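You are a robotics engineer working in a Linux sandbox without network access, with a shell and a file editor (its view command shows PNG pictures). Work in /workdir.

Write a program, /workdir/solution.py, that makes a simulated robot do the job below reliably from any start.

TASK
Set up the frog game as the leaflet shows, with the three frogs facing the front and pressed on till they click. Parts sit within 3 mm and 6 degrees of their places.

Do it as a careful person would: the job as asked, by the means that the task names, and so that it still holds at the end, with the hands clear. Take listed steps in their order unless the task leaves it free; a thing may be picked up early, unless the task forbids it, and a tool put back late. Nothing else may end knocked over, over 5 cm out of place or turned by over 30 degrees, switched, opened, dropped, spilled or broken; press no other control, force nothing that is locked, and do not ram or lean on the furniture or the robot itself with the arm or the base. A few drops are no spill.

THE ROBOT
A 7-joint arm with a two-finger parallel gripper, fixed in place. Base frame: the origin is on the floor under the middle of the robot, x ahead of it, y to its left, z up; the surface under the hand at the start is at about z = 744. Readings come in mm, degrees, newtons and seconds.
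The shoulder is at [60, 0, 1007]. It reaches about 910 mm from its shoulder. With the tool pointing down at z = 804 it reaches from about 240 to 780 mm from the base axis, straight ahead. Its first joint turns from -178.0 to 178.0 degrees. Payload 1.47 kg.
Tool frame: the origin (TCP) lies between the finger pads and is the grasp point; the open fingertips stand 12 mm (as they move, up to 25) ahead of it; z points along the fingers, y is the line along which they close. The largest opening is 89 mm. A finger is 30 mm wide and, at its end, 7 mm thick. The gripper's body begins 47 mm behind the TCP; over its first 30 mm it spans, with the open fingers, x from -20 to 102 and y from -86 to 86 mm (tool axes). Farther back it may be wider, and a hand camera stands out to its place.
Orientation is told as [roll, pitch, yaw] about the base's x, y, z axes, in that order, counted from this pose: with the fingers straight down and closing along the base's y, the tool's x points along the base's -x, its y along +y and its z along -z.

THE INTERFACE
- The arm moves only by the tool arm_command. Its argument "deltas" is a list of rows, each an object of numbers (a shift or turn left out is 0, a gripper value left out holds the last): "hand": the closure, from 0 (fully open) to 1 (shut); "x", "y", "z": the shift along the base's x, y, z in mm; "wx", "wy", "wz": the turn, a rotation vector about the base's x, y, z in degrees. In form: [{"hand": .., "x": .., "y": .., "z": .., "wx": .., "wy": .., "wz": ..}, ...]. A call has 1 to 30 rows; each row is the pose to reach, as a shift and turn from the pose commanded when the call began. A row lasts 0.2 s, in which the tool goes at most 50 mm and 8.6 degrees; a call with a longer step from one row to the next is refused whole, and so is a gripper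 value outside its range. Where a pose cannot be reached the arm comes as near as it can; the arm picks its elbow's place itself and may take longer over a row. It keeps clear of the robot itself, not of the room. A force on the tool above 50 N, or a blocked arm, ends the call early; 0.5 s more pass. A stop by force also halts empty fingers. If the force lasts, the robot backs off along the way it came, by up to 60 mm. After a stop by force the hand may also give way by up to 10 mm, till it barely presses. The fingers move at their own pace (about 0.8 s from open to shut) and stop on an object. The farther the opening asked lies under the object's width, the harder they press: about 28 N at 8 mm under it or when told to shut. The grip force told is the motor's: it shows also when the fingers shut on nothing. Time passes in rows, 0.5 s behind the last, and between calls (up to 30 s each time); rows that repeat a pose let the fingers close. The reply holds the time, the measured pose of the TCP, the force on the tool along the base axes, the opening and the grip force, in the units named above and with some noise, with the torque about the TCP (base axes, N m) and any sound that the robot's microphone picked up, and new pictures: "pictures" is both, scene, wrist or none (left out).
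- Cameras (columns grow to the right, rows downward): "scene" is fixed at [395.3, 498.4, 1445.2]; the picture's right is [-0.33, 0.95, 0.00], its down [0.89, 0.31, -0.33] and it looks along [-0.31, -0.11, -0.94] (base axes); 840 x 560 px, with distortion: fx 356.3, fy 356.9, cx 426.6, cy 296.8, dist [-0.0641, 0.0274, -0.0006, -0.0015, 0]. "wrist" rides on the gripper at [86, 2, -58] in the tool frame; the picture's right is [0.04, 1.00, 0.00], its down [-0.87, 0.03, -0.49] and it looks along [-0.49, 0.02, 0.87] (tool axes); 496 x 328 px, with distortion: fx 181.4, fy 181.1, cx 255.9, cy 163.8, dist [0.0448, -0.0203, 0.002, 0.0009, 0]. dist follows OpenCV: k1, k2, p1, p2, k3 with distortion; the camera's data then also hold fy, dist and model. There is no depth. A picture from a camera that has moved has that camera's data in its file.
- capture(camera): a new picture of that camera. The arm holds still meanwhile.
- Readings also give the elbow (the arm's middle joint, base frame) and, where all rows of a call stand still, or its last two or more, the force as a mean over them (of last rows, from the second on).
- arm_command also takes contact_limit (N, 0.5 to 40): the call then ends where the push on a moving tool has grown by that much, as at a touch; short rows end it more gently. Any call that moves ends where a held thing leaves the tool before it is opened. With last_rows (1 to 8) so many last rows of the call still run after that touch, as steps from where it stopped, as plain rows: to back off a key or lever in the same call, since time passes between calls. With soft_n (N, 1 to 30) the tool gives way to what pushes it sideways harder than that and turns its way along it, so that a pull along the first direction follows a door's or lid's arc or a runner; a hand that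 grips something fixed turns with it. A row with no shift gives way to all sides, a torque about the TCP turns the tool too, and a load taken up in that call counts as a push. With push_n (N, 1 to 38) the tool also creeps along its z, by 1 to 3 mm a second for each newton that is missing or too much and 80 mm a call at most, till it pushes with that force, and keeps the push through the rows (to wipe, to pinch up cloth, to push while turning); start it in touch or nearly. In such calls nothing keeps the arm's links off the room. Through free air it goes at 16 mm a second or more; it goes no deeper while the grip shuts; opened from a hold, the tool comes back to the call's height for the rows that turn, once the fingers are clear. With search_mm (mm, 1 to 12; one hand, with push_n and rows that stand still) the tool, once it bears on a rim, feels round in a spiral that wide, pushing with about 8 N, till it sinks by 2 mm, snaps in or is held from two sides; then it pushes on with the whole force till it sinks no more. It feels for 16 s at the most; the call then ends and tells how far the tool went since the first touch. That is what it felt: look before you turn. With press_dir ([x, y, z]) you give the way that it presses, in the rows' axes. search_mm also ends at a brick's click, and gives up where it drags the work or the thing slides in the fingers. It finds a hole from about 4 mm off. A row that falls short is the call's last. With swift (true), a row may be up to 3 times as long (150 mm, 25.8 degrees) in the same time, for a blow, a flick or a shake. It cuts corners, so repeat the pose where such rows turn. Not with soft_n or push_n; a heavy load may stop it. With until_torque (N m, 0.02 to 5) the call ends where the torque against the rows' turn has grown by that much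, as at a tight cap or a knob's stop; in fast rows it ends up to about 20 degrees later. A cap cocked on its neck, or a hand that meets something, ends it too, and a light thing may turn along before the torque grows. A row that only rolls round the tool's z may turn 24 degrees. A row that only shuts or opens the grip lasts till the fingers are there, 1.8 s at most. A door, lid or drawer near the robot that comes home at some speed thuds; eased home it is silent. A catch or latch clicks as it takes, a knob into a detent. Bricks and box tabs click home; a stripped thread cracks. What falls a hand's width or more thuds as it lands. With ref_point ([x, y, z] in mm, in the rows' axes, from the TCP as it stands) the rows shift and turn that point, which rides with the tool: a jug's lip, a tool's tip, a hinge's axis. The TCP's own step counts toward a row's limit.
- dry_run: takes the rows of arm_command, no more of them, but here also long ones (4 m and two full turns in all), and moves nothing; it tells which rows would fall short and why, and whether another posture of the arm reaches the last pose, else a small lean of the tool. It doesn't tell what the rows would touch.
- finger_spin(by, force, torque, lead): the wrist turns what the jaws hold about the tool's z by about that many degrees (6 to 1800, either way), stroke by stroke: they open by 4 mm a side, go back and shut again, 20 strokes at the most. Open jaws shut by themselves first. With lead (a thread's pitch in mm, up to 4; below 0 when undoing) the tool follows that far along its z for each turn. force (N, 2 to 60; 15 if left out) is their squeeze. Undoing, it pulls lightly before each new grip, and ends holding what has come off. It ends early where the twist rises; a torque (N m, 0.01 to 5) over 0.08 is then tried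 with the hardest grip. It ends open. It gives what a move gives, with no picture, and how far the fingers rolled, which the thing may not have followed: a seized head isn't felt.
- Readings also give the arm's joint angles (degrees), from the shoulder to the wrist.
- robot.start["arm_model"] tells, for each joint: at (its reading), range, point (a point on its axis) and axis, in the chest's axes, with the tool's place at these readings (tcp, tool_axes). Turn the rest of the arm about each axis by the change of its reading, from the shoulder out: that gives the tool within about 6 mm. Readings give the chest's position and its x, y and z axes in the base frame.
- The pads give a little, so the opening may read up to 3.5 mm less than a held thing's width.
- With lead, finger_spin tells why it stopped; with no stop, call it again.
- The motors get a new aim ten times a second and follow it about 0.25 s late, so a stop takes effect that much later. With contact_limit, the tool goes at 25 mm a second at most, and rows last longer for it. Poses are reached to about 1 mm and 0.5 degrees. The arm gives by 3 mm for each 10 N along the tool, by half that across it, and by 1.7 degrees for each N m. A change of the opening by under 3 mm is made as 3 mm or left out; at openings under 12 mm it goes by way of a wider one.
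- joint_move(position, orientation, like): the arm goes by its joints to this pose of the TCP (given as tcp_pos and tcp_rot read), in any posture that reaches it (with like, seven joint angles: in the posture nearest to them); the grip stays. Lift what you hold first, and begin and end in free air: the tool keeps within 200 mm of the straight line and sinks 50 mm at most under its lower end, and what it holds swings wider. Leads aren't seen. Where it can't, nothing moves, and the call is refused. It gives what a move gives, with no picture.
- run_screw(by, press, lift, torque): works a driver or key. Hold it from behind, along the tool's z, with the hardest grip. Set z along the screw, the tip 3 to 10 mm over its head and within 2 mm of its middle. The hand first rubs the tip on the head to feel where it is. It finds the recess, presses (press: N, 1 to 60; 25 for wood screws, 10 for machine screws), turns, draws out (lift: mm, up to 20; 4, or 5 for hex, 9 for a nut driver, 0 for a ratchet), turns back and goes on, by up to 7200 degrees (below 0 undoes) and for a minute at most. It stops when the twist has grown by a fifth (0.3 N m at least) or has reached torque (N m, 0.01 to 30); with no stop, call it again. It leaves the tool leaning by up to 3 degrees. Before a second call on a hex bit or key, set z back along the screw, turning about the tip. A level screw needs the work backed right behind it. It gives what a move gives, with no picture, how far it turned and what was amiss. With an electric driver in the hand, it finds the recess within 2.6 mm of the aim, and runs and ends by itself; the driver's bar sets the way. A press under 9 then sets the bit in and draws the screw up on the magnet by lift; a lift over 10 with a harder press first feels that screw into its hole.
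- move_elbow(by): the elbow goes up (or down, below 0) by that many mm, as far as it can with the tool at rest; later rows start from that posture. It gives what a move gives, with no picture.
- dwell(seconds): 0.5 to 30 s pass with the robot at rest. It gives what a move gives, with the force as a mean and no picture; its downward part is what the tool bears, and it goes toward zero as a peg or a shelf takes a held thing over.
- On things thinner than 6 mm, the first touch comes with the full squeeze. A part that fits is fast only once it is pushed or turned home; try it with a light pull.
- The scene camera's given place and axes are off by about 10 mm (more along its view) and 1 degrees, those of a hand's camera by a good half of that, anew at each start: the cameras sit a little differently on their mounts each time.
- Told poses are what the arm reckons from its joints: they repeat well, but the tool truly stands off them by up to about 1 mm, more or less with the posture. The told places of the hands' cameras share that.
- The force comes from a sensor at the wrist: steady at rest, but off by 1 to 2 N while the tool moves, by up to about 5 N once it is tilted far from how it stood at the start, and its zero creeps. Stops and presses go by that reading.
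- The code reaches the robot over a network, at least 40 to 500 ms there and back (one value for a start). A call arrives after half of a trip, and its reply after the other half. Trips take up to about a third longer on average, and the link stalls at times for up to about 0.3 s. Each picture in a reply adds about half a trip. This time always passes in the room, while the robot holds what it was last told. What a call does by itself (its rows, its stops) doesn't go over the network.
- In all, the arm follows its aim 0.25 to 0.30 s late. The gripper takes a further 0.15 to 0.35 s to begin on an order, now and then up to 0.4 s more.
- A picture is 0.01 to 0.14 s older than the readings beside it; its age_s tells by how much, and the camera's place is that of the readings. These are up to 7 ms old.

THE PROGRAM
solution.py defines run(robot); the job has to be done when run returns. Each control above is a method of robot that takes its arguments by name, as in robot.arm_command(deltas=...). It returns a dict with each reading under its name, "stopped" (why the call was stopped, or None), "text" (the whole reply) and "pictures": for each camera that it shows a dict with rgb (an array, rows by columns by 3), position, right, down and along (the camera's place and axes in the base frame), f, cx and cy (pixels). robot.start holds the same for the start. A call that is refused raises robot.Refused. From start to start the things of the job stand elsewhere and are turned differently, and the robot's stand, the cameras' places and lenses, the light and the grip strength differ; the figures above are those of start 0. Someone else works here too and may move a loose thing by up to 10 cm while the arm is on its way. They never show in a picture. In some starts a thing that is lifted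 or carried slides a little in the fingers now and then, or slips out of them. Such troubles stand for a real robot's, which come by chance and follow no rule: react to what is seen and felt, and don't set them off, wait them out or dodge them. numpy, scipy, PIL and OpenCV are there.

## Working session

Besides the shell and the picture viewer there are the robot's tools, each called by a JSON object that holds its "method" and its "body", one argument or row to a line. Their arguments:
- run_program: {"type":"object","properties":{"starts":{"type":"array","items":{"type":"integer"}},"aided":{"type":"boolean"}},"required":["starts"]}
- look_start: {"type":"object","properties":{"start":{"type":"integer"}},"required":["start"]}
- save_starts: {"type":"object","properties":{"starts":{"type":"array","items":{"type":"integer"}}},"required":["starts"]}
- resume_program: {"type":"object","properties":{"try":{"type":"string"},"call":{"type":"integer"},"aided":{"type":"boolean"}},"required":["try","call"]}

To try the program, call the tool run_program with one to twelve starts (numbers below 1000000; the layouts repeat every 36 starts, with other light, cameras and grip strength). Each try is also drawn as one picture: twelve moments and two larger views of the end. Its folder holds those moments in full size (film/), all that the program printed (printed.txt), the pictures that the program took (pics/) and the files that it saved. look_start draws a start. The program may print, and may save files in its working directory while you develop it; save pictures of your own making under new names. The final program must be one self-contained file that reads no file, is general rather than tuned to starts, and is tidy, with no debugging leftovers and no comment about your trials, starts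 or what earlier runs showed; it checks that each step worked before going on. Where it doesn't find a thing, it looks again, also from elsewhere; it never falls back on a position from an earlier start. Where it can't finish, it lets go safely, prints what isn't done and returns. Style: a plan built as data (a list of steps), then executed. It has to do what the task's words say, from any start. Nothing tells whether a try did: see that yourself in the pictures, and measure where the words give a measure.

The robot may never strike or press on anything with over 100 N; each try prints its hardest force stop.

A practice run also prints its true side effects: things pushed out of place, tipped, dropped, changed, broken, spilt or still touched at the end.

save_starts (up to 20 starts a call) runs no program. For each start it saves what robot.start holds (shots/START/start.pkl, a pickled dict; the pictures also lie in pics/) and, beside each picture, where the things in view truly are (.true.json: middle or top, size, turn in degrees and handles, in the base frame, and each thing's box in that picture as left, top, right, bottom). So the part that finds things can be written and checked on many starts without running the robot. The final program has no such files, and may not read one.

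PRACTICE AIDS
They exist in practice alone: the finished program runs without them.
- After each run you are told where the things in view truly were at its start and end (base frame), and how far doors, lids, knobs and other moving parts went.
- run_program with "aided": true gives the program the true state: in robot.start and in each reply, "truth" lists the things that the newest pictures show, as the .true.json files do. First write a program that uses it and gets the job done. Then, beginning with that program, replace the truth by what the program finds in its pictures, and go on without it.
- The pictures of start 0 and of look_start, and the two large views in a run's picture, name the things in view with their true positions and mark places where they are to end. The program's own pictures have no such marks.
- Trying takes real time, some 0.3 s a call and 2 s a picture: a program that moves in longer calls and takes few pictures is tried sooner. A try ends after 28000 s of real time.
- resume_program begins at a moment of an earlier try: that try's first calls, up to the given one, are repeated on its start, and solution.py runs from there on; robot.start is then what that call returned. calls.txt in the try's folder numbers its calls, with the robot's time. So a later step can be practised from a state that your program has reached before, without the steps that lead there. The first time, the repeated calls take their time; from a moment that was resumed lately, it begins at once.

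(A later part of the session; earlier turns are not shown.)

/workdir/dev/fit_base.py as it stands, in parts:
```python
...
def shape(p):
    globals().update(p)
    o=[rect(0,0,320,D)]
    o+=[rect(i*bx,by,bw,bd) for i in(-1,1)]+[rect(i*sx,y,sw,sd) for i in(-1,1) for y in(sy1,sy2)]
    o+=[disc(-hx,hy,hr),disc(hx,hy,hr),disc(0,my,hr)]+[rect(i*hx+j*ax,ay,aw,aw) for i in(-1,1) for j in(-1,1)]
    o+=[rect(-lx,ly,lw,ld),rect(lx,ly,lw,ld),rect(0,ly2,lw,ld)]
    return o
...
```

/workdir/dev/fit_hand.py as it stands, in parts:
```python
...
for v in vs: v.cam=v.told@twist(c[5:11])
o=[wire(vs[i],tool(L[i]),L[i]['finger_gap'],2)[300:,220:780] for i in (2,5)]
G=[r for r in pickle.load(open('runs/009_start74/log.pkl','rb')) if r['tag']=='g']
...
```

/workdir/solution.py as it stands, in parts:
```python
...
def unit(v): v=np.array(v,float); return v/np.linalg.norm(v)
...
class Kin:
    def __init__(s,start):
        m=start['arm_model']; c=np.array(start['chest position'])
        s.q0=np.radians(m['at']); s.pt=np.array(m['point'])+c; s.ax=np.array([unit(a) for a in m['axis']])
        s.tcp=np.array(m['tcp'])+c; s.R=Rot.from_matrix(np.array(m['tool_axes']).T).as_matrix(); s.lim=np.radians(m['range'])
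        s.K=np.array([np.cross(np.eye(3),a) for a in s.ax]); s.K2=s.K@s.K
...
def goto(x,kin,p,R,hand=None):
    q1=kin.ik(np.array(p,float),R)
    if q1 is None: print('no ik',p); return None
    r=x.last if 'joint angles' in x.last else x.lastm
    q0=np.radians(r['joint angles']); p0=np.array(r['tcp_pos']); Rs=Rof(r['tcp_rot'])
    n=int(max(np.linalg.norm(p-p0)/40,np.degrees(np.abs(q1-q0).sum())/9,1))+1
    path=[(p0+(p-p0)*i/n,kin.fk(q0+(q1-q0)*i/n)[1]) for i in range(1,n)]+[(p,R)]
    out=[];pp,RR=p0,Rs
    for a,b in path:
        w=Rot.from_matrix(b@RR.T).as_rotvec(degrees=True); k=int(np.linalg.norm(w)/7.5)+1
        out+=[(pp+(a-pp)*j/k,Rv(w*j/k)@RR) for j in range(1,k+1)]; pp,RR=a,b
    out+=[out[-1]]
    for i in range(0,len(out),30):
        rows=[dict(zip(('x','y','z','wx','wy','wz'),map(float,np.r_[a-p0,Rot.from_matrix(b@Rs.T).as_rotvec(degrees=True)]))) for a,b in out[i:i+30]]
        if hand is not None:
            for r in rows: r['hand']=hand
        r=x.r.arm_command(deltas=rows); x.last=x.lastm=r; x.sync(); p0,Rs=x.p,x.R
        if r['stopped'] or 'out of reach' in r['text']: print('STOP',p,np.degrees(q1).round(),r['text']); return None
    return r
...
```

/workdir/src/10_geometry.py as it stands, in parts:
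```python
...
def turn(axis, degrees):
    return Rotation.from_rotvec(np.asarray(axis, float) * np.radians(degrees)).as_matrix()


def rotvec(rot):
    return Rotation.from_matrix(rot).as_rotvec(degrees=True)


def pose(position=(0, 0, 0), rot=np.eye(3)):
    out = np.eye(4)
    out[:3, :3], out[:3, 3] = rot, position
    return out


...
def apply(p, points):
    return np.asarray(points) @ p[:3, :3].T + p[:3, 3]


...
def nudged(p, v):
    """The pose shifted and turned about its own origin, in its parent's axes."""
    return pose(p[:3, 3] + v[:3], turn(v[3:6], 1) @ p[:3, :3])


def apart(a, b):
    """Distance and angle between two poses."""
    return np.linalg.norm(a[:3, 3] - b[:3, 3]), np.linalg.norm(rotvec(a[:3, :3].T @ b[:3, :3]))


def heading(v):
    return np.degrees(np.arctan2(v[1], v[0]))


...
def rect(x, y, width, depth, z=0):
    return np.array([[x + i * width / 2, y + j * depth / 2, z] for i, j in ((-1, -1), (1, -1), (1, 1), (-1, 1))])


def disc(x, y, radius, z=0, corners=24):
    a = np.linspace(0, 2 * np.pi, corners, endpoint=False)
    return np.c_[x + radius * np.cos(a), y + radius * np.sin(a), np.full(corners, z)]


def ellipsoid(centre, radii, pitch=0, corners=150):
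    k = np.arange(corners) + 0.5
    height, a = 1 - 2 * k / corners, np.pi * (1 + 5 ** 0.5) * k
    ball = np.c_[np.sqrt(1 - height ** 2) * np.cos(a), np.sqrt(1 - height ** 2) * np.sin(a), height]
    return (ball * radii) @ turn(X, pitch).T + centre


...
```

View /workdir/v/a.png

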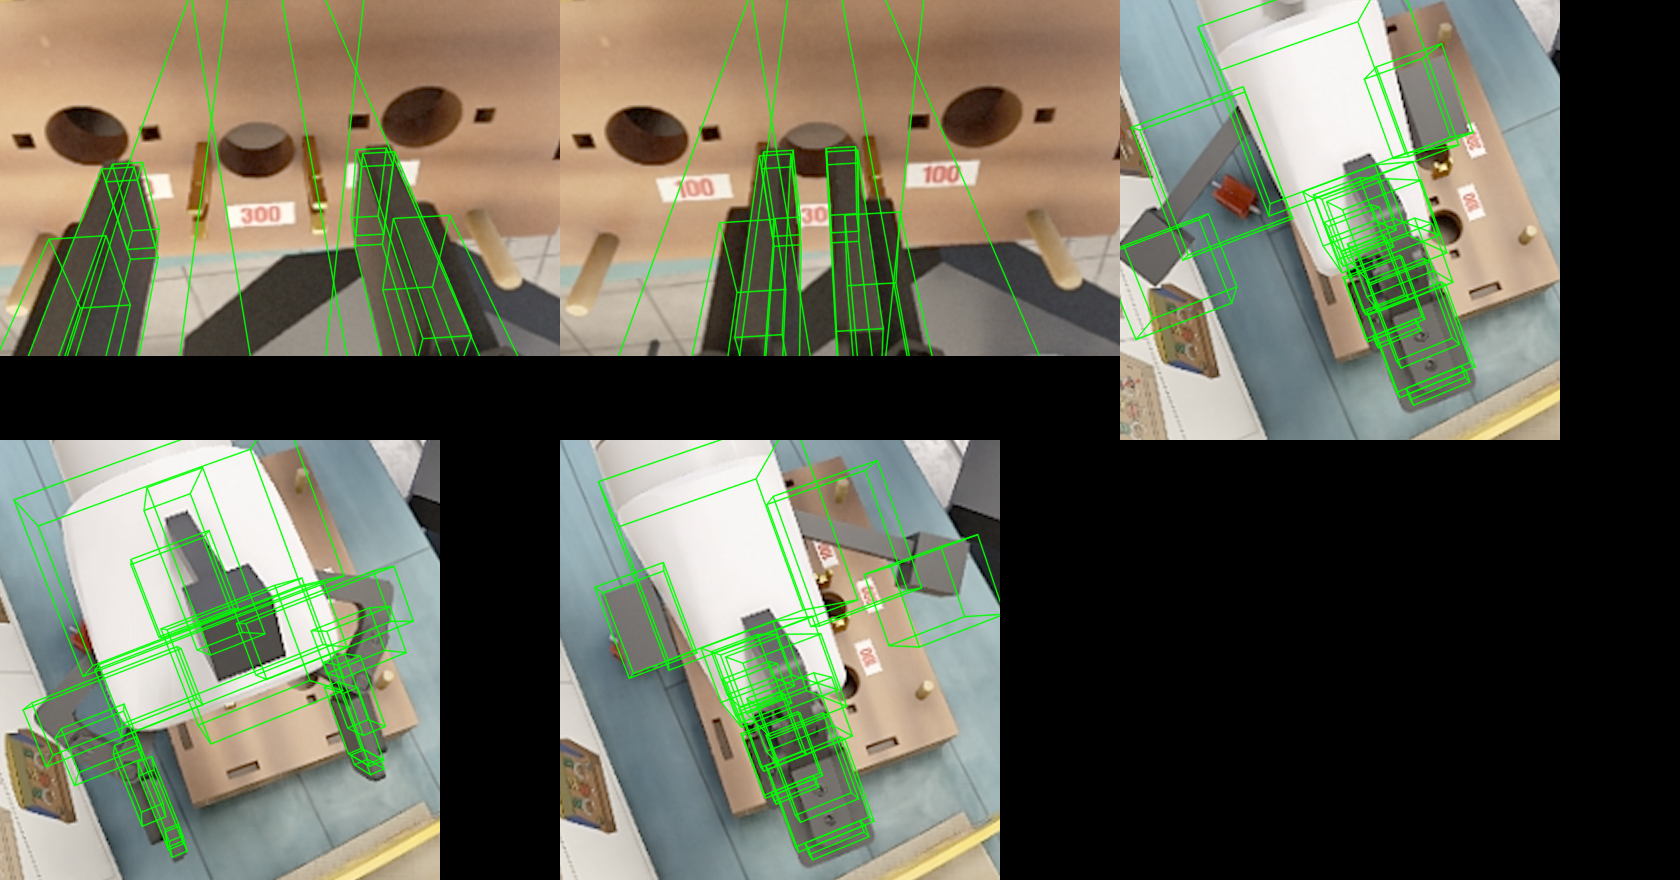

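```bash
cd /workdir
cat > src/00_head.py <<'E'
"""Sets up the frog game: frogs, paddle wheel, arches, rings, back board and side boards.

The hand camera is calibrated on the holes of the game's base. Every part is located by fitting its outline to
several pictures, regripped on the table where it lies awkwardly, fitted by feel and then checked by eye.
Lengths are in mm, angles in degrees, and poses are 4 x 4 matrices.
"""
import itertools
from dataclasses import dataclass, field, replace

import cv2
import numpy as np
from scipy.spatial.transform import Rotation


class Trouble(Exception):
    """A step did not work out as planned."""


class Dropped(Trouble):
    """The held part has left the fingers."""


E
cat > src/20_shapes.py <<'E'
# ---------------------------------------------------------------- shapes, at nominal size; the front is -y

@dataclass
class Shape:
    name: str
    colour: str
    pieces: list                               # convex point sets that make up the outline
    blocks: np.ndarray                         # (low, high) corners of the boxes that enclose it
    faces: list = field(default_factory=list)  # (closing axis, width, points that the pads should cover)
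    rests: tuple = ((0, 0, -1),)               # the directions that can point down when it lies still
    likenesses: tuple = (np.eye(3),)           # turns that leave it the same

    def __post_init__(self):
        self.blocks = np.array(self.blocks, float)
        self.points = np.vstack(self.pieces)
        self.centre = (self.points.min(0) + self.points.max(0)) / 2
        self.radius = np.linalg.norm(self.points - self.centre, axis=1).max()

    def scaled(self, k):
        return replace(self, pieces=[p * k for p in self.pieces], blocks=self.blocks * k,
                       faces=[(axis, width * k, points * k) for axis, width, points in self.faces])


def patch(xs, ys, zs):
    """A grid of points; each argument is one value or a (first, last, count) range."""
    return np.array(list(itertools.product(*(np.linspace(*a) if np.ndim(a) else [a] for a in (xs, ys, zs)))), float)


def plate(outline):
    """A piece of 8 mm board that stands in the x-z plane."""
    return np.array([(x, y, z) for x, z in outline for y in (-4, 4)], float)


def rod(x, y, radius, low, high, corners=24):
    return np.vstack([disc(x, y, radius, z, corners) for z in (low, high)])


def frog(name, colour, k, width, depth, rests):
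    body = [ellipsoid((0, 2.6, 16), (17, 22.4, 14.4), -32.5), ellipsoid((0, -15.4, 23.9), (15.4, 15.4, 5.3), -7),
            ellipsoid((0, -7.8, 37.6), (15.9, 18.2, 5.7), -43.3)]
    for side in (-1, 1):
        body += [ellipsoid((15.9 * side, 10.8, 9.9), (8, 13.8, 8.9)),
                 ellipsoid((14 * side, -13.7, 11.4), (3, 4.6, 12.4), corners=60),
                 ellipsoid((9.9 * side, -4.2, 42), (4.9, 4.9, 4.9), corners=60)]
    x, y = width / 2, depth / 2
    flanks = np.vstack([patch(0, (2 - y, y - 2, 12), (1, 11, 5)), patch(0, (6 * k, 16 * k, 4), (12 + 7 * k, 12 + 13 * k, 3))])
    return Shape(name, colour, [box((-x, -y, 0), (x, y, 12))] + [p * k + 12 * Z for p in body],
                 [((-24 * k, -y, 0), (24 * k, y, 12 + 19 * k)), ((-17 * k, -31 * k, 12), (17 * k, 20 * k, 12 + 51 * k))],
                 [(X, 48 * k, flanks), (Y, depth, patch((2 - x, x - 2, 12), 0, (1, 11, 5)))], rests)


def arch():
    angles = np.radians(np.arange(0, 181, 15))
    bow = [plate([(r * np.cos(a), 14.4 + r * np.sin(a)) for r in (22, 34) for a in pair]) for pair in zip(angles, angles[1:])]
    legs = [box((x - 6, -4, 0), (x + 6, 4, 14.4)) for x in (-28, 28)]
    return Shape("arch", "white", legs + bow, [((-34, -4, -TAB), (34, 4, 48.4))],
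                 [(Y, 8, patch((-13, 13, 8), 0, (28, 48, 8)))], likenesses=(np.eye(3), turn(Z, 180)))


DECK = 70    # height of the base's top, which is its origin
HOLDER = 20  # height of the two holders
TAB = 14     # length of the tabs under the boards and arches
BACK_TOP = [(0, 115), (25, 114.5), (50, 113), (75, 110.3), (100, 106), (125, 99.6), (140, 93), (150, 85)]

SMALL_FROG = frog("green frog", "green", 0.72, 34, 38.2,
                  ((0, 0, -1), (1, 0, 0), (-1, 0, 0), (0, 1, 0.15), (0, -1, -0.1), (0, -1, 0.35), (0, 0.75, 0.65)))
LARGE_FROG = frog("gold frog", "gold", 1, 46.4, 52.4,
                  ((0, 0, -1), (1, 0, 0.04), (-1, 0, 0.04), (0, 1, 0.15), (0, -1, -0.13), (0, -1, 0.35), (0, 0.75, 0.65)))
WHEEL = Shape("paddle wheel", "red",
              [box((-19, -18, -1.6), (19, 18, 1.6)) @ turn(X, a) for a in (45, -45)],
              [((-19, -14, -14), (19, 14, 14)), ((-31, -2.5, -2.5), (31, 2.5, 2.5))],
              [(Y, 27.7, patch((-13, 13, 8), 0, (-13.5, 12, 14))), (X, 62, patch(0, (-6, 6, 4), (-6, 6, 4)))],
              likenesses=tuple(turn(Z, a) @ turn(X, b) for a in (0, 180) for b in (0, 90, 180, 270)))
ARCH = arch()
GOLD_RING = Shape("gold ring", "gold", [rod(0, 0, 15.2, 0, 9.7)], [((-14.5, -14.5, 0), (14.5, 14.5, 10))],
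                  [(Y, 31, patch((-5, 5, 5), 0, (1, 10, 10)))], likenesses=tuple(turn(Z, a) for a in range(0, 360, 15)))
SILVER_RING = replace(GOLD_RING, name="silver ring", colour="silver")
BACK_BOARD = Shape("back board", "yellow", [plate([(-150, 0), (150, 0)] + BACK_TOP + [(-x, z) for x, z in BACK_TOP[1:]])],
                   [((-150, -4, 0), (150, 4, 102)), ((-115, -4, -TAB), (115, 4, 115))],
                   [(Y, 8, patch((-13, 13, 8), 0, (70, 100, 10)))], likenesses=(np.eye(3), turn(Z, 180)))
SIDE_BOARD = Shape("side board", "blue", [plate([(-82, 0), (82, 0), (82, 75), (58, 75), (-82, 29.5)])],
                   [((-82, -4, 0), (20, 4, 62)), ((20, -4, 0), (82, 4, 75)), ((-65, -4, -TAB), (65, 4, 0))],
                   [(Y, 8, patch((-3, 23, 8), 0, (22, 50, 10)))])
ARCH_HOLDER = Shape("arch holder", "wood", [box((-45, -42, 0), (45, 42, HOLDER))], [((-45, -42, 0), (45, 42, HOLDER))])
BOARD_HOLDER = Shape("board holder", "wood", [box((-125, -78, 0), (125, 78, HOLDER))], [((-125, -78, 0), (125, 78, HOLDER))])

PEGS = [(-82, 52), (0, 48), (82, 52)]
POSTS = [(-112, -94), (112, -94)]
HOLES = ([rect(x, 102, 40.8, 8.8) for x in (-90, 90)] + [rect(x, y, 8.8, 30.8) for x in (-146, 146) for y in (-40, 60)]
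         + [disc(x, y, 18.1) for x, y in ((-75, -25), (0, -40), (75, -25))]
         + [rect(x, -25, 8.8, 8.8) for x in (-103, -47, 47, 103)])
LABELS = [rect(x, y, 34.4, 16.4) for x, y in ((-60, -59.2), (0, -84.2), (60, -59.2))]
BASE = Shape("base", "wood", [rect(0, 0, 320, 229.6)] + HOLES + LABELS,
             [((-160, -115, -DECK), (160, 115, 0))] + [((x - 6, y - 6, 0), (x + 6, y + 6, 36)) for x, y in POSTS]
             + [((x - 3, -49, 0), (x + 3, -31, 36)) for x in (-24, 24)]
             + [((x - 5, y - 5, 0), (x + 5, y + 5, 10)) for x, y in PEGS])

OPEN = 89


def fingertip(gap):
    """How far the fingertips stand ahead of the TCP; they swing on 55 mm links."""
    return np.sqrt(55 ** 2 - (gap / 2 - 9) ** 2) - 30


def hand_blocks(gap, shut=None):
    """Boxes round the gripper in the tool frame, covering the fingers' way from `gap` down to `shut`."""
    shut = gap if shut is None else shut
    inner, half, tip, root = shut / 2, gap / 2, fingertip(np.clip(18, shut, gap)), fingertip(gap)
    side = np.array([((-12.5, inner, root - 4), (12.5, half + 7, tip)), ((-15.5, inner, root - 40), (15.5, half + 7, tip - 3)),
                     ((-12, inner + 3, root - 52), (12, half + 15, tip - 18)),
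                     ((-14, inner + 3, root - 68), (14, half + 34, tip - 45)), ((-14, 15, -76), (14, max(half + 42, 62), tip - 58))])
    body = [((-21, -52, -77), (21, 52, -47)), ((-38, -56, -150), (38, 56, -77)), ((-56, -20, -118), (-25, 20, -78)),
            ((-44, -62, -200), (44, 62, -150)), ((-50, -50, -270), (50, 50, -200))]
    return np.vstack([side, side * (1, -1, 1), body])


def solids(where, blocks):
    """Oriented boxes as (centres, axes, half sizes); `where` may be one pose or a stack of them."""
    rot = where[..., None, :3, :3]
    centres = (rot @ blocks.mean(1)[..., None])[..., 0] + where[..., None, :3, 3]
    halves = np.abs(blocks[:, 1] - blocks[:, 0]) / 2
    return centres, np.broadcast_to(rot, centres.shape + (3,)), np.broadcast_to(halves, centres.shape)


def joined(groups):
    return tuple(np.concatenate(column) for column in zip(*groups))


def clearance(moving, fixed, enough=30.0):
    """For each stack entry of `moving`, a lower bound on its distance from `fixed`, by separating axes."""
    out = np.full(len(moving[0]), enough)
    local = np.einsum("pmfi,fij->pmfj", moving[0][:, :, None] - fixed[0], fixed[1], optimize=True)
    rough = np.linalg.norm(np.maximum(np.abs(local) - fixed[2], 0), axis=-1) - np.linalg.norm(moving[2], axis=-1)[..., None]
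    p, m, f = np.nonzero(rough < enough)
    if len(p):
        a, b = moving[1][p, m].swapaxes(1, 2), fixed[1][f].swapaxes(1, 2)
        axes = np.concatenate([a, b, np.cross(a[:, :, None], b[:, None]).reshape(-1, 9, 3)], 1)
        axes /= np.linalg.norm(axes, axis=-1, keepdims=True) + 1e-9
        gaps = (np.abs(axes @ (moving[0][p, m] - fixed[0][f])[..., None]) - np.abs(axes @ moving[1][p, m]) @ moving[2][p, m, :, None]
                - np.abs(axes @ fixed[1][f]) @ fixed[2][f, :, None])[..., 0]
        np.minimum.at(out, p, np.where(np.linalg.norm(axes, axis=-1) > 0.5, gaps, -np.inf).max(1))
    return out


def hidden(eye, points, fixed, grow=0.0, slack=2.0):
    """Which points have a box on their line of sight, more than `slack` in front of them."""
    centres, axes, halves = fixed
    rays = points - eye
    lengths = np.linalg.norm(rays, axis=1)
    origin = np.einsum("fi,fij->fj", eye - centres, axes)[:, None]
    slope = 1 / ((rays / lengths[:, None]) @ axes + 1e-9)
    middle, extent = -origin * slope, (halves[:, None] + grow) * np.abs(slope)
    enter, leave = (middle - extent).max(-1), (middle + extent).min(-1)
    return ((enter < leave) & (enter > 0) & (enter < lengths - slack)).any(0)


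@dataclass(eq=False)
class Thing:
    shape: Shape
    pose: np.ndarray

    @property
    def centre(self):
        return apply(self.pose, self.shape.centre)

    @property
    def solids(self):
        return solids(self.pose, self.shape.blocks)


E
cat > src/30_arm.py <<'E'
# ---------------------------------------------------------------- the arm

DOWN = np.diag([-1.0, 1.0, -1.0])


class Kinematics:
    """The arm's joints, for stacks of poses, with the elbow up and the wrist bent one way."""

    def __init__(self, start):
        model, chest = start["arm_model"], np.array(start["chest position"])
        self.zero = np.array(model["at"])
        self.pivots = np.array(model["point"]) + chest
        self.axes = np.array([unit(a) for a in model["axis"]])
        self.tool = pose(model["tcp"] + chest, Rotation.from_matrix(np.transpose(model["tool_axes"])).as_matrix())
        self.low, self.high = (np.array(model["range"]) + (14, -14)).T
        self.low[3], self.low[5] = 8, 14
        self.shoulder = self.pivots[1]

    def forward(self, joints):
        """Tool poses, and the pivots and axes of the joints."""
        angles = np.radians(joints - self.zero)[..., None, None]
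        cross = np.cross(np.eye(3), self.axes[:, None])
        turns = np.eye(3) + np.sin(angles) * cross + (1 - np.cos(angles)) * (cross @ cross)
        chain, pivots, axes = np.tile(np.eye(4), (len(joints), 1, 1)), [], []
        for i, (pivot, axis) in enumerate(zip(self.pivots, self.axes)):
            pivots.append(chain[:, :3, :3] @ pivot + chain[:, :3, 3])
            axes.append(chain[:, :3, :3] @ axis)
            chain[:, :3, :3] = chain[:, :3, :3] @ turns[:, i]
            chain[:, :3, 3] = pivots[-1] - chain[:, :3, :3] @ pivot
        return chain @ self.tool, np.stack(pivots, 1), np.stack(axes, 1)

    def solve(self, targets):
        """Joint angles for the poses, and which of the poses are in easy reach."""
        targets = np.asarray(targets)
        wrist = targets[:, :3, 3] - 247 * targets[:, :3, 2]
        joints = np.tile([0.0, 30, 0, 90, 0, 60, 0], (len(targets), 1))
        joints[:, 0] = heading((wrist - self.shoulder).T)
        used = [0, 1, 3, 4, 5]
        for _ in range(22):
            tools, pivots, axes = self.forward(joints)
            along = tools[:, :3, 2]
            here = tools[:, :3, 3] - 247 * along
            error = np.hstack([(wrist - here) / 200, targets[:, :3, 2] - along])
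            jac = np.concatenate([np.cross(axes, here[:, None] - pivots) / 200, np.cross(axes, along[:, None])], 2)[:, used]
            step = np.degrees(np.linalg.solve(jac @ jac.swapaxes(1, 2) + 1e-3 * np.eye(5), jac @ error[..., None])[..., 0])
            joints[:, used] += step / np.maximum(1, np.abs(step).max(1, keepdims=True) / 25)
            joints[:, 3], joints[:, 5] = np.maximum(joints[:, 3], 2), np.maximum(joints[:, 5], 5)
        roll = self.forward(joints)[0][:, :3, :3].swapaxes(1, 2) @ targets[:, :3, :3]
        joints[:, 6] = heading(roll[:, :, 0].T)
        return joints, (np.linalg.norm(error, axis=1) < 2e-3) & (joints > self.low).all(1) & (joints < self.high).all(1)


def between(a, b, length, angle):
    """Poses on the straight way from a to b, in steps no longer than given; b is the last."""
    way = np.r_[b[:3, 3] - a[:3, 3], rotvec(b[:3, :3] @ a[:3, :3].T)]
    count = int(max(np.linalg.norm(way[:3]) / length, np.linalg.norm(way[3:]) / angle)) + 1
    return [nudged(a, way * (i + 1) / count) for i in range(count)]


class Arm:
    """Moves to absolute poses and keeps the newest readings."""

    def __init__(self, robot):
        self.robot = robot
        self.heard = ""
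        self.read(robot.start)
        self.aim = self.pose

    def read(self, reply):
        self.pose = pose(reply["tcp_pos"], Rotation.from_euler("xyz", reply["tcp_rot"], degrees=True).as_matrix() @ DOWN)
        self.joints = np.array(reply["joint angles"])
        self.gap = reply["finger_gap"]
        self.force = np.array(reply["force"])
        self.heard += str(reply.get("heard", ""))

    def follow(self, waypoints, gap=None, pace=45, rest=1, **options):
        """Goes through the poses. Returns why it stopped short, or None."""
        poses = []
        for point in waypoints:
            poses += between(poses[-1] if poses else self.aim, point, pace, 8.3)
        poses += poses[-1:] * rest
        for first in range(0, len(poses), 30):
            chunk = poses[first:first + 30]
            ways = [np.r_[p[:3, 3] - self.aim[:3, 3], rotvec(p[:3, :3] @ self.aim[:3, :3].T)].round(4) for p in chunk]
            grip = {} if gap is None else {"hand": float(np.clip(1 - gap / OPEN, 0, 1))}
            rows = [dict(zip(("x", "y", "z", "wx", "wy", "wz"), way.tolist()), **grip) for way in ways]
            reply = self.robot.arm_command(deltas=rows, **options)
            self.read(reply)
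            stop = reply["stopped"] or ("out of reach" if "out of reach" in reply["text"] else None)
            self.aim = self.pose if stop or "push_n" in options else chunk[-1]
            if stop and "left the tool" in stop:
                raise Dropped("it slipped out of the fingers")
            if stop:
                return stop
        return None

    def move(self, waypoints, **options):
        """Goes through free air."""
        stop = self.follow(waypoints, **options)
        if not stop and np.any(np.greater(apart(self.pose, self.aim), (1.8, 1.0))):
            self.aim = self.pose
            stop = self.follow(waypoints[-1:], **options)
        if stop:
            raise Trouble(f"a move ended early: {stop}")

    def settle(self, target, point):
        """Corrects small errors until a point that rides with the tool stands where it should."""
        for _ in range(3):
            shift, spin = apply(target, point) - apply(self.pose, point), rotvec(target[:3, :3] @ self.pose[:3, :3].T)[2]
            if np.linalg.norm(shift[:2]) < 0.4 and abs(spin) < 0.25:
                return
            self.follow([nudged(self.aim, np.r_[shift, 0, 0, spin])])

    def set_gap(self, gap):
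        self.follow([self.aim], gap=gap, rest=0)

    def swing(self, target, joints):
        """Goes to the pose by the joints."""
        angles = Rotation.from_matrix(target[:3, :3] @ DOWN).as_euler("xyz", degrees=True)
        try:
            self.read(self.robot.joint_move(position=target[:3, 3].tolist(), orientation=angles.tolist(), like=joints.tolist()))
        except self.robot.Refused as refusal:
            raise Trouble(f"the arm can't go there: {refusal}") from refusal
        self.aim = self.pose


E
cat > x1.py <<'E'
import pickle
def run(robot):
    arm=Arm(robot); kin=Kinematics(robot.start); log=[]; T=list(robot.start['truth'])
    def shot(tag,az,r,h,tilt,roll=0,at=None):
        R=turn(Z,az+180+roll)@turn(Y,tilt)@DOWN
        c=kin.shoulder*[1,1,0]+turn(Z,az)@[r,0,0]+[0,0,742+h] if at is None else at-R@[-.5,0,.866]*h
        t=pose(c-R@[88,0,-58],R); q,ok=kin.solve([t])
        if not ok[0]: print('noik',tag); return
        path=list(kin.forward(np.linspace(arm.joints,q[0],int(np.abs(arm.joints-q[0]).max()/20)+2))[0][1:-1])+[t]
        s=arm.follow(path)
        if s: print(tag,s)
        p=robot.capture(camera='wrist')
        for x in p['truth']:
            if not any(o['name']==x['name'] and (o['centre']==x['centre'] or x['name']=='leaflet') for o in T): T.append(x)
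        log.append(dict(tag=tag,pic=p['pictures']['wrist'],pose=arm.pose,gap=arm.gap))
    for az in (10,45,80) if arm.pose[1,3]>-300 else (-45,-10,25): shot('high',az,500,400,20)
    B=[t for t in T if 'game base' in t['name']][0]; c=np.array([*B['centre'][:2],808]); az=heading(c-kin.shoulder)
    for roll,tilt,d in [(0,30,260),(65,10,230),(140,30,240),(0,0,220),(-65,40,250),(-140,10,230)]: shot('cal',az,0,d,tilt,roll,c)
    for a in (35,10,-15,-40,-65): shot('in',az+a,390,290,25)
    for a in (-58,-38,-18,5,35): shot('out',az+a,660,300,22)
    pickle.dump(dict(log=log,truth=T,start={k:v for k,v in robot.start.items()}),open('log.pkl','wb'))
E
cat src/00* src/10* src/20* src/30* x1.py > solution.py; python3 - <<'E'
import pickle,time
exec(open('/workdir/solution.py').read())
k=Kinematics(pickle.load(open('/workdir/shots/0/start.pkl','rb')))
for r in (240,300,500,690,700,710,720):
    print(r,*[a.round() if a.dtype!=bool else a for a in k.solve([pose((60+r,0,765),turn(Z,180)@DOWN)])])
for r,t in ((850,30),(850,40),(850,50),(500,30),(500,-60),(650,40)):
    print(r,t,*[a.round() if a.dtype!=bool else a for a in k.solve([pose((60+r-15,0,765),turn(Z,180)@turn(Y,t)@DOWN)])])
t=time.time(); k.solve([pose((560,0,765),turn(Z,180)@DOWN)]*2000); print(time.time()-t)
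E
```

```text
240 [[  0. -16.   0. 175.  -0.  21.   0.]] [False]
300 [[  0.  -5.   0. 164.  -0.  21.   0.]] [ True]
500 [[  0.  24.   0. 122.  -0.  34.   0.]] [ True]
690 [[ 0. 59.  0. 61. -0. 60.  0.]] [ True]
700 [[ 0. 62.  0. 55. -0. 63.  0.]] [ True]
710 [[ 0. 66.  0. 48. -0. 66.  0.]] [ True]
720 [[ 0. 72.  0. 37. -0. 71.  0.]] [ True]
850 30 [[ 0. 86.  0. 23. -0. 41.  0.]] [ True]
850 40 [[ 0. 73.  0. 53. -0. 14.  0.]] [ True]
850 50 [[-0. 72.  0. 61. -0.  5.  0.]] [False]
500 30 [[  -3.   24.    0.  121. -164.    5.  161.]] [False]
500 -60 [[  0.  95.   0.   4.   0. 141.   0.]] [False]
650 40 [[  -3.   42.    0.   93. -160.    5.  157.]] [False]
0.10429620742797852
```

```bash
cd /workdir && ls && wc -l src/* dev/* x1.py && cat src/00_head.py src/10_geometry.py
```

```text
dev
mont.py
pics
runs
shots
solution.py
src
start0
tr.py
v
x1.py
x_exp.py
x_lib.py
   22 src/00_head.py
   90 src/10_geometry.py
  171 src/20_shapes.py
  126 src/30_arm.py
   11 dev/c0.py
   85 dev/c1.py
    0 dev/cal2.pkl
   29 dev/fit_base.py
   30 dev/fit_frog.py
   30 dev/fit_hand.py
   54 dev/fit_misc.py
   21 x1.py
  669 total
"""Sets up the frog game: frogs, paddle wheel, arches, rings, back board and side boards.

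The hand camera is calibrated on the holes of the game's base. Every part is located by fitting its outline to
several pictures, regripped on the table where it lies awkwardly, fitted by feel and then checked by eye.
Lengths are in mm, angles in degrees, and poses are 4 x 4 matrices.
"""
import itertools
from dataclasses import dataclass, field, replace

import cv2
import numpy as np
from scipy.spatial.transform import Rotation


class Trouble(Exception):
    """A step did not work out as planned."""


class Dropped(Trouble):
    """The held part has left the fingers."""


# ---------------------------------------------------------------- geometry

X, Y, Z = np.eye(3)


def unit(v):
    return np.asarray(v, float) / np.linalg.norm(v)


def turn(axis, degrees):
    return Rotation.from_rotvec(np.asarray(axis, float) * np.radians(degrees)).as_matrix()


def rotvec(rot):
    return Rotation.from_matrix(rot).as_rotvec(degrees=True)


def pose(position=(0, 0, 0), rot=np.eye(3)):
    out = np.eye(4)
    out[:3, :3], out[:3, 3] = rot, position
    return out


def twist(v):
    """The pose for a shift and a rotation vector."""
    return pose(v[:3], turn(v[3:6], 1))


def inverse(p):
    return pose(-p[:3, :3].T @ p[:3, 3], p[:3, :3].T)


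def apply(p, points):
    return np.asarray(points) @ p[:3, :3].T + p[:3, 3]


def shifted(p, shift):
    return pose(p[:3, 3] + shift, p[:3, :3])


def nudged(p, v):
    """The pose shifted and turned about its own origin, in its parent's axes."""
    return pose(p[:3, 3] + v[:3], turn(v[3:6], 1) @ p[:3, :3])


def apart(a, b):
    """Distance and angle between two poses."""
    return np.linalg.norm(a[:3, 3] - b[:3, 3]), np.linalg.norm(rotvec(a[:3, :3].T @ b[:3, :3]))


def heading(v):
    return np.degrees(np.arctan2(v[1], v[0]))


def wrap(degrees):
    return (degrees + 180) % 360 - 180


def box(low, high):
    return np.array(list(itertools.product(*zip(low, high))), float)


def rect(x, y, width, depth, z=0):
    return np.array([[x + i * width / 2, y + j * depth / 2, z] for i, j in ((-1, -1), (1, -1), (1, 1), (-1, 1))])


def disc(x, y, radius, z=0, corners=24):
    a = np.linspace(0, 2 * np.pi, corners, endpoint=False)
    return np.c_[x + radius * np.cos(a), y + radius * np.sin(a), np.full(corners, z)]


def ellipsoid(centre, radii, pitch=0, corners=150):
    k = np.arange(corners) + 0.5
    height, a = 1 - 2 * k / corners, np.pi * (1 + 5 ** 0.5) * k
    ball = np.c_[np.sqrt(1 - height ** 2) * np.cos(a), np.sqrt(1 - height ** 2) * np.sin(a), height]
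    return (ball * radii) @ turn(X, pitch).T + centre


def least_squares(residuals, count, spread, prior, steps=2):
    """Robust Gauss-Newton from zero. `prior` gives further residuals that are not down-weighted."""
    v = np.zeros(count)
    r0, p0 = residuals(v), prior(v)
    jac = np.array([residuals(e) - r0 for e in np.eye(count) * 1e-3]).T * 1e3
    jac_prior = np.array([prior(e) - p0 for e in np.eye(count) * 1e-3]).T * 1e3
    for _ in range(steps):
        weighted = jac.T / (1 + ((r0 + jac @ v) / spread) ** 2) ** 2
        v = -np.linalg.solve(weighted @ jac + jac_prior.T @ jac_prior, weighted @ r0 + jac_prior.T @ p0)
    return v, r0 + jac @ v
```

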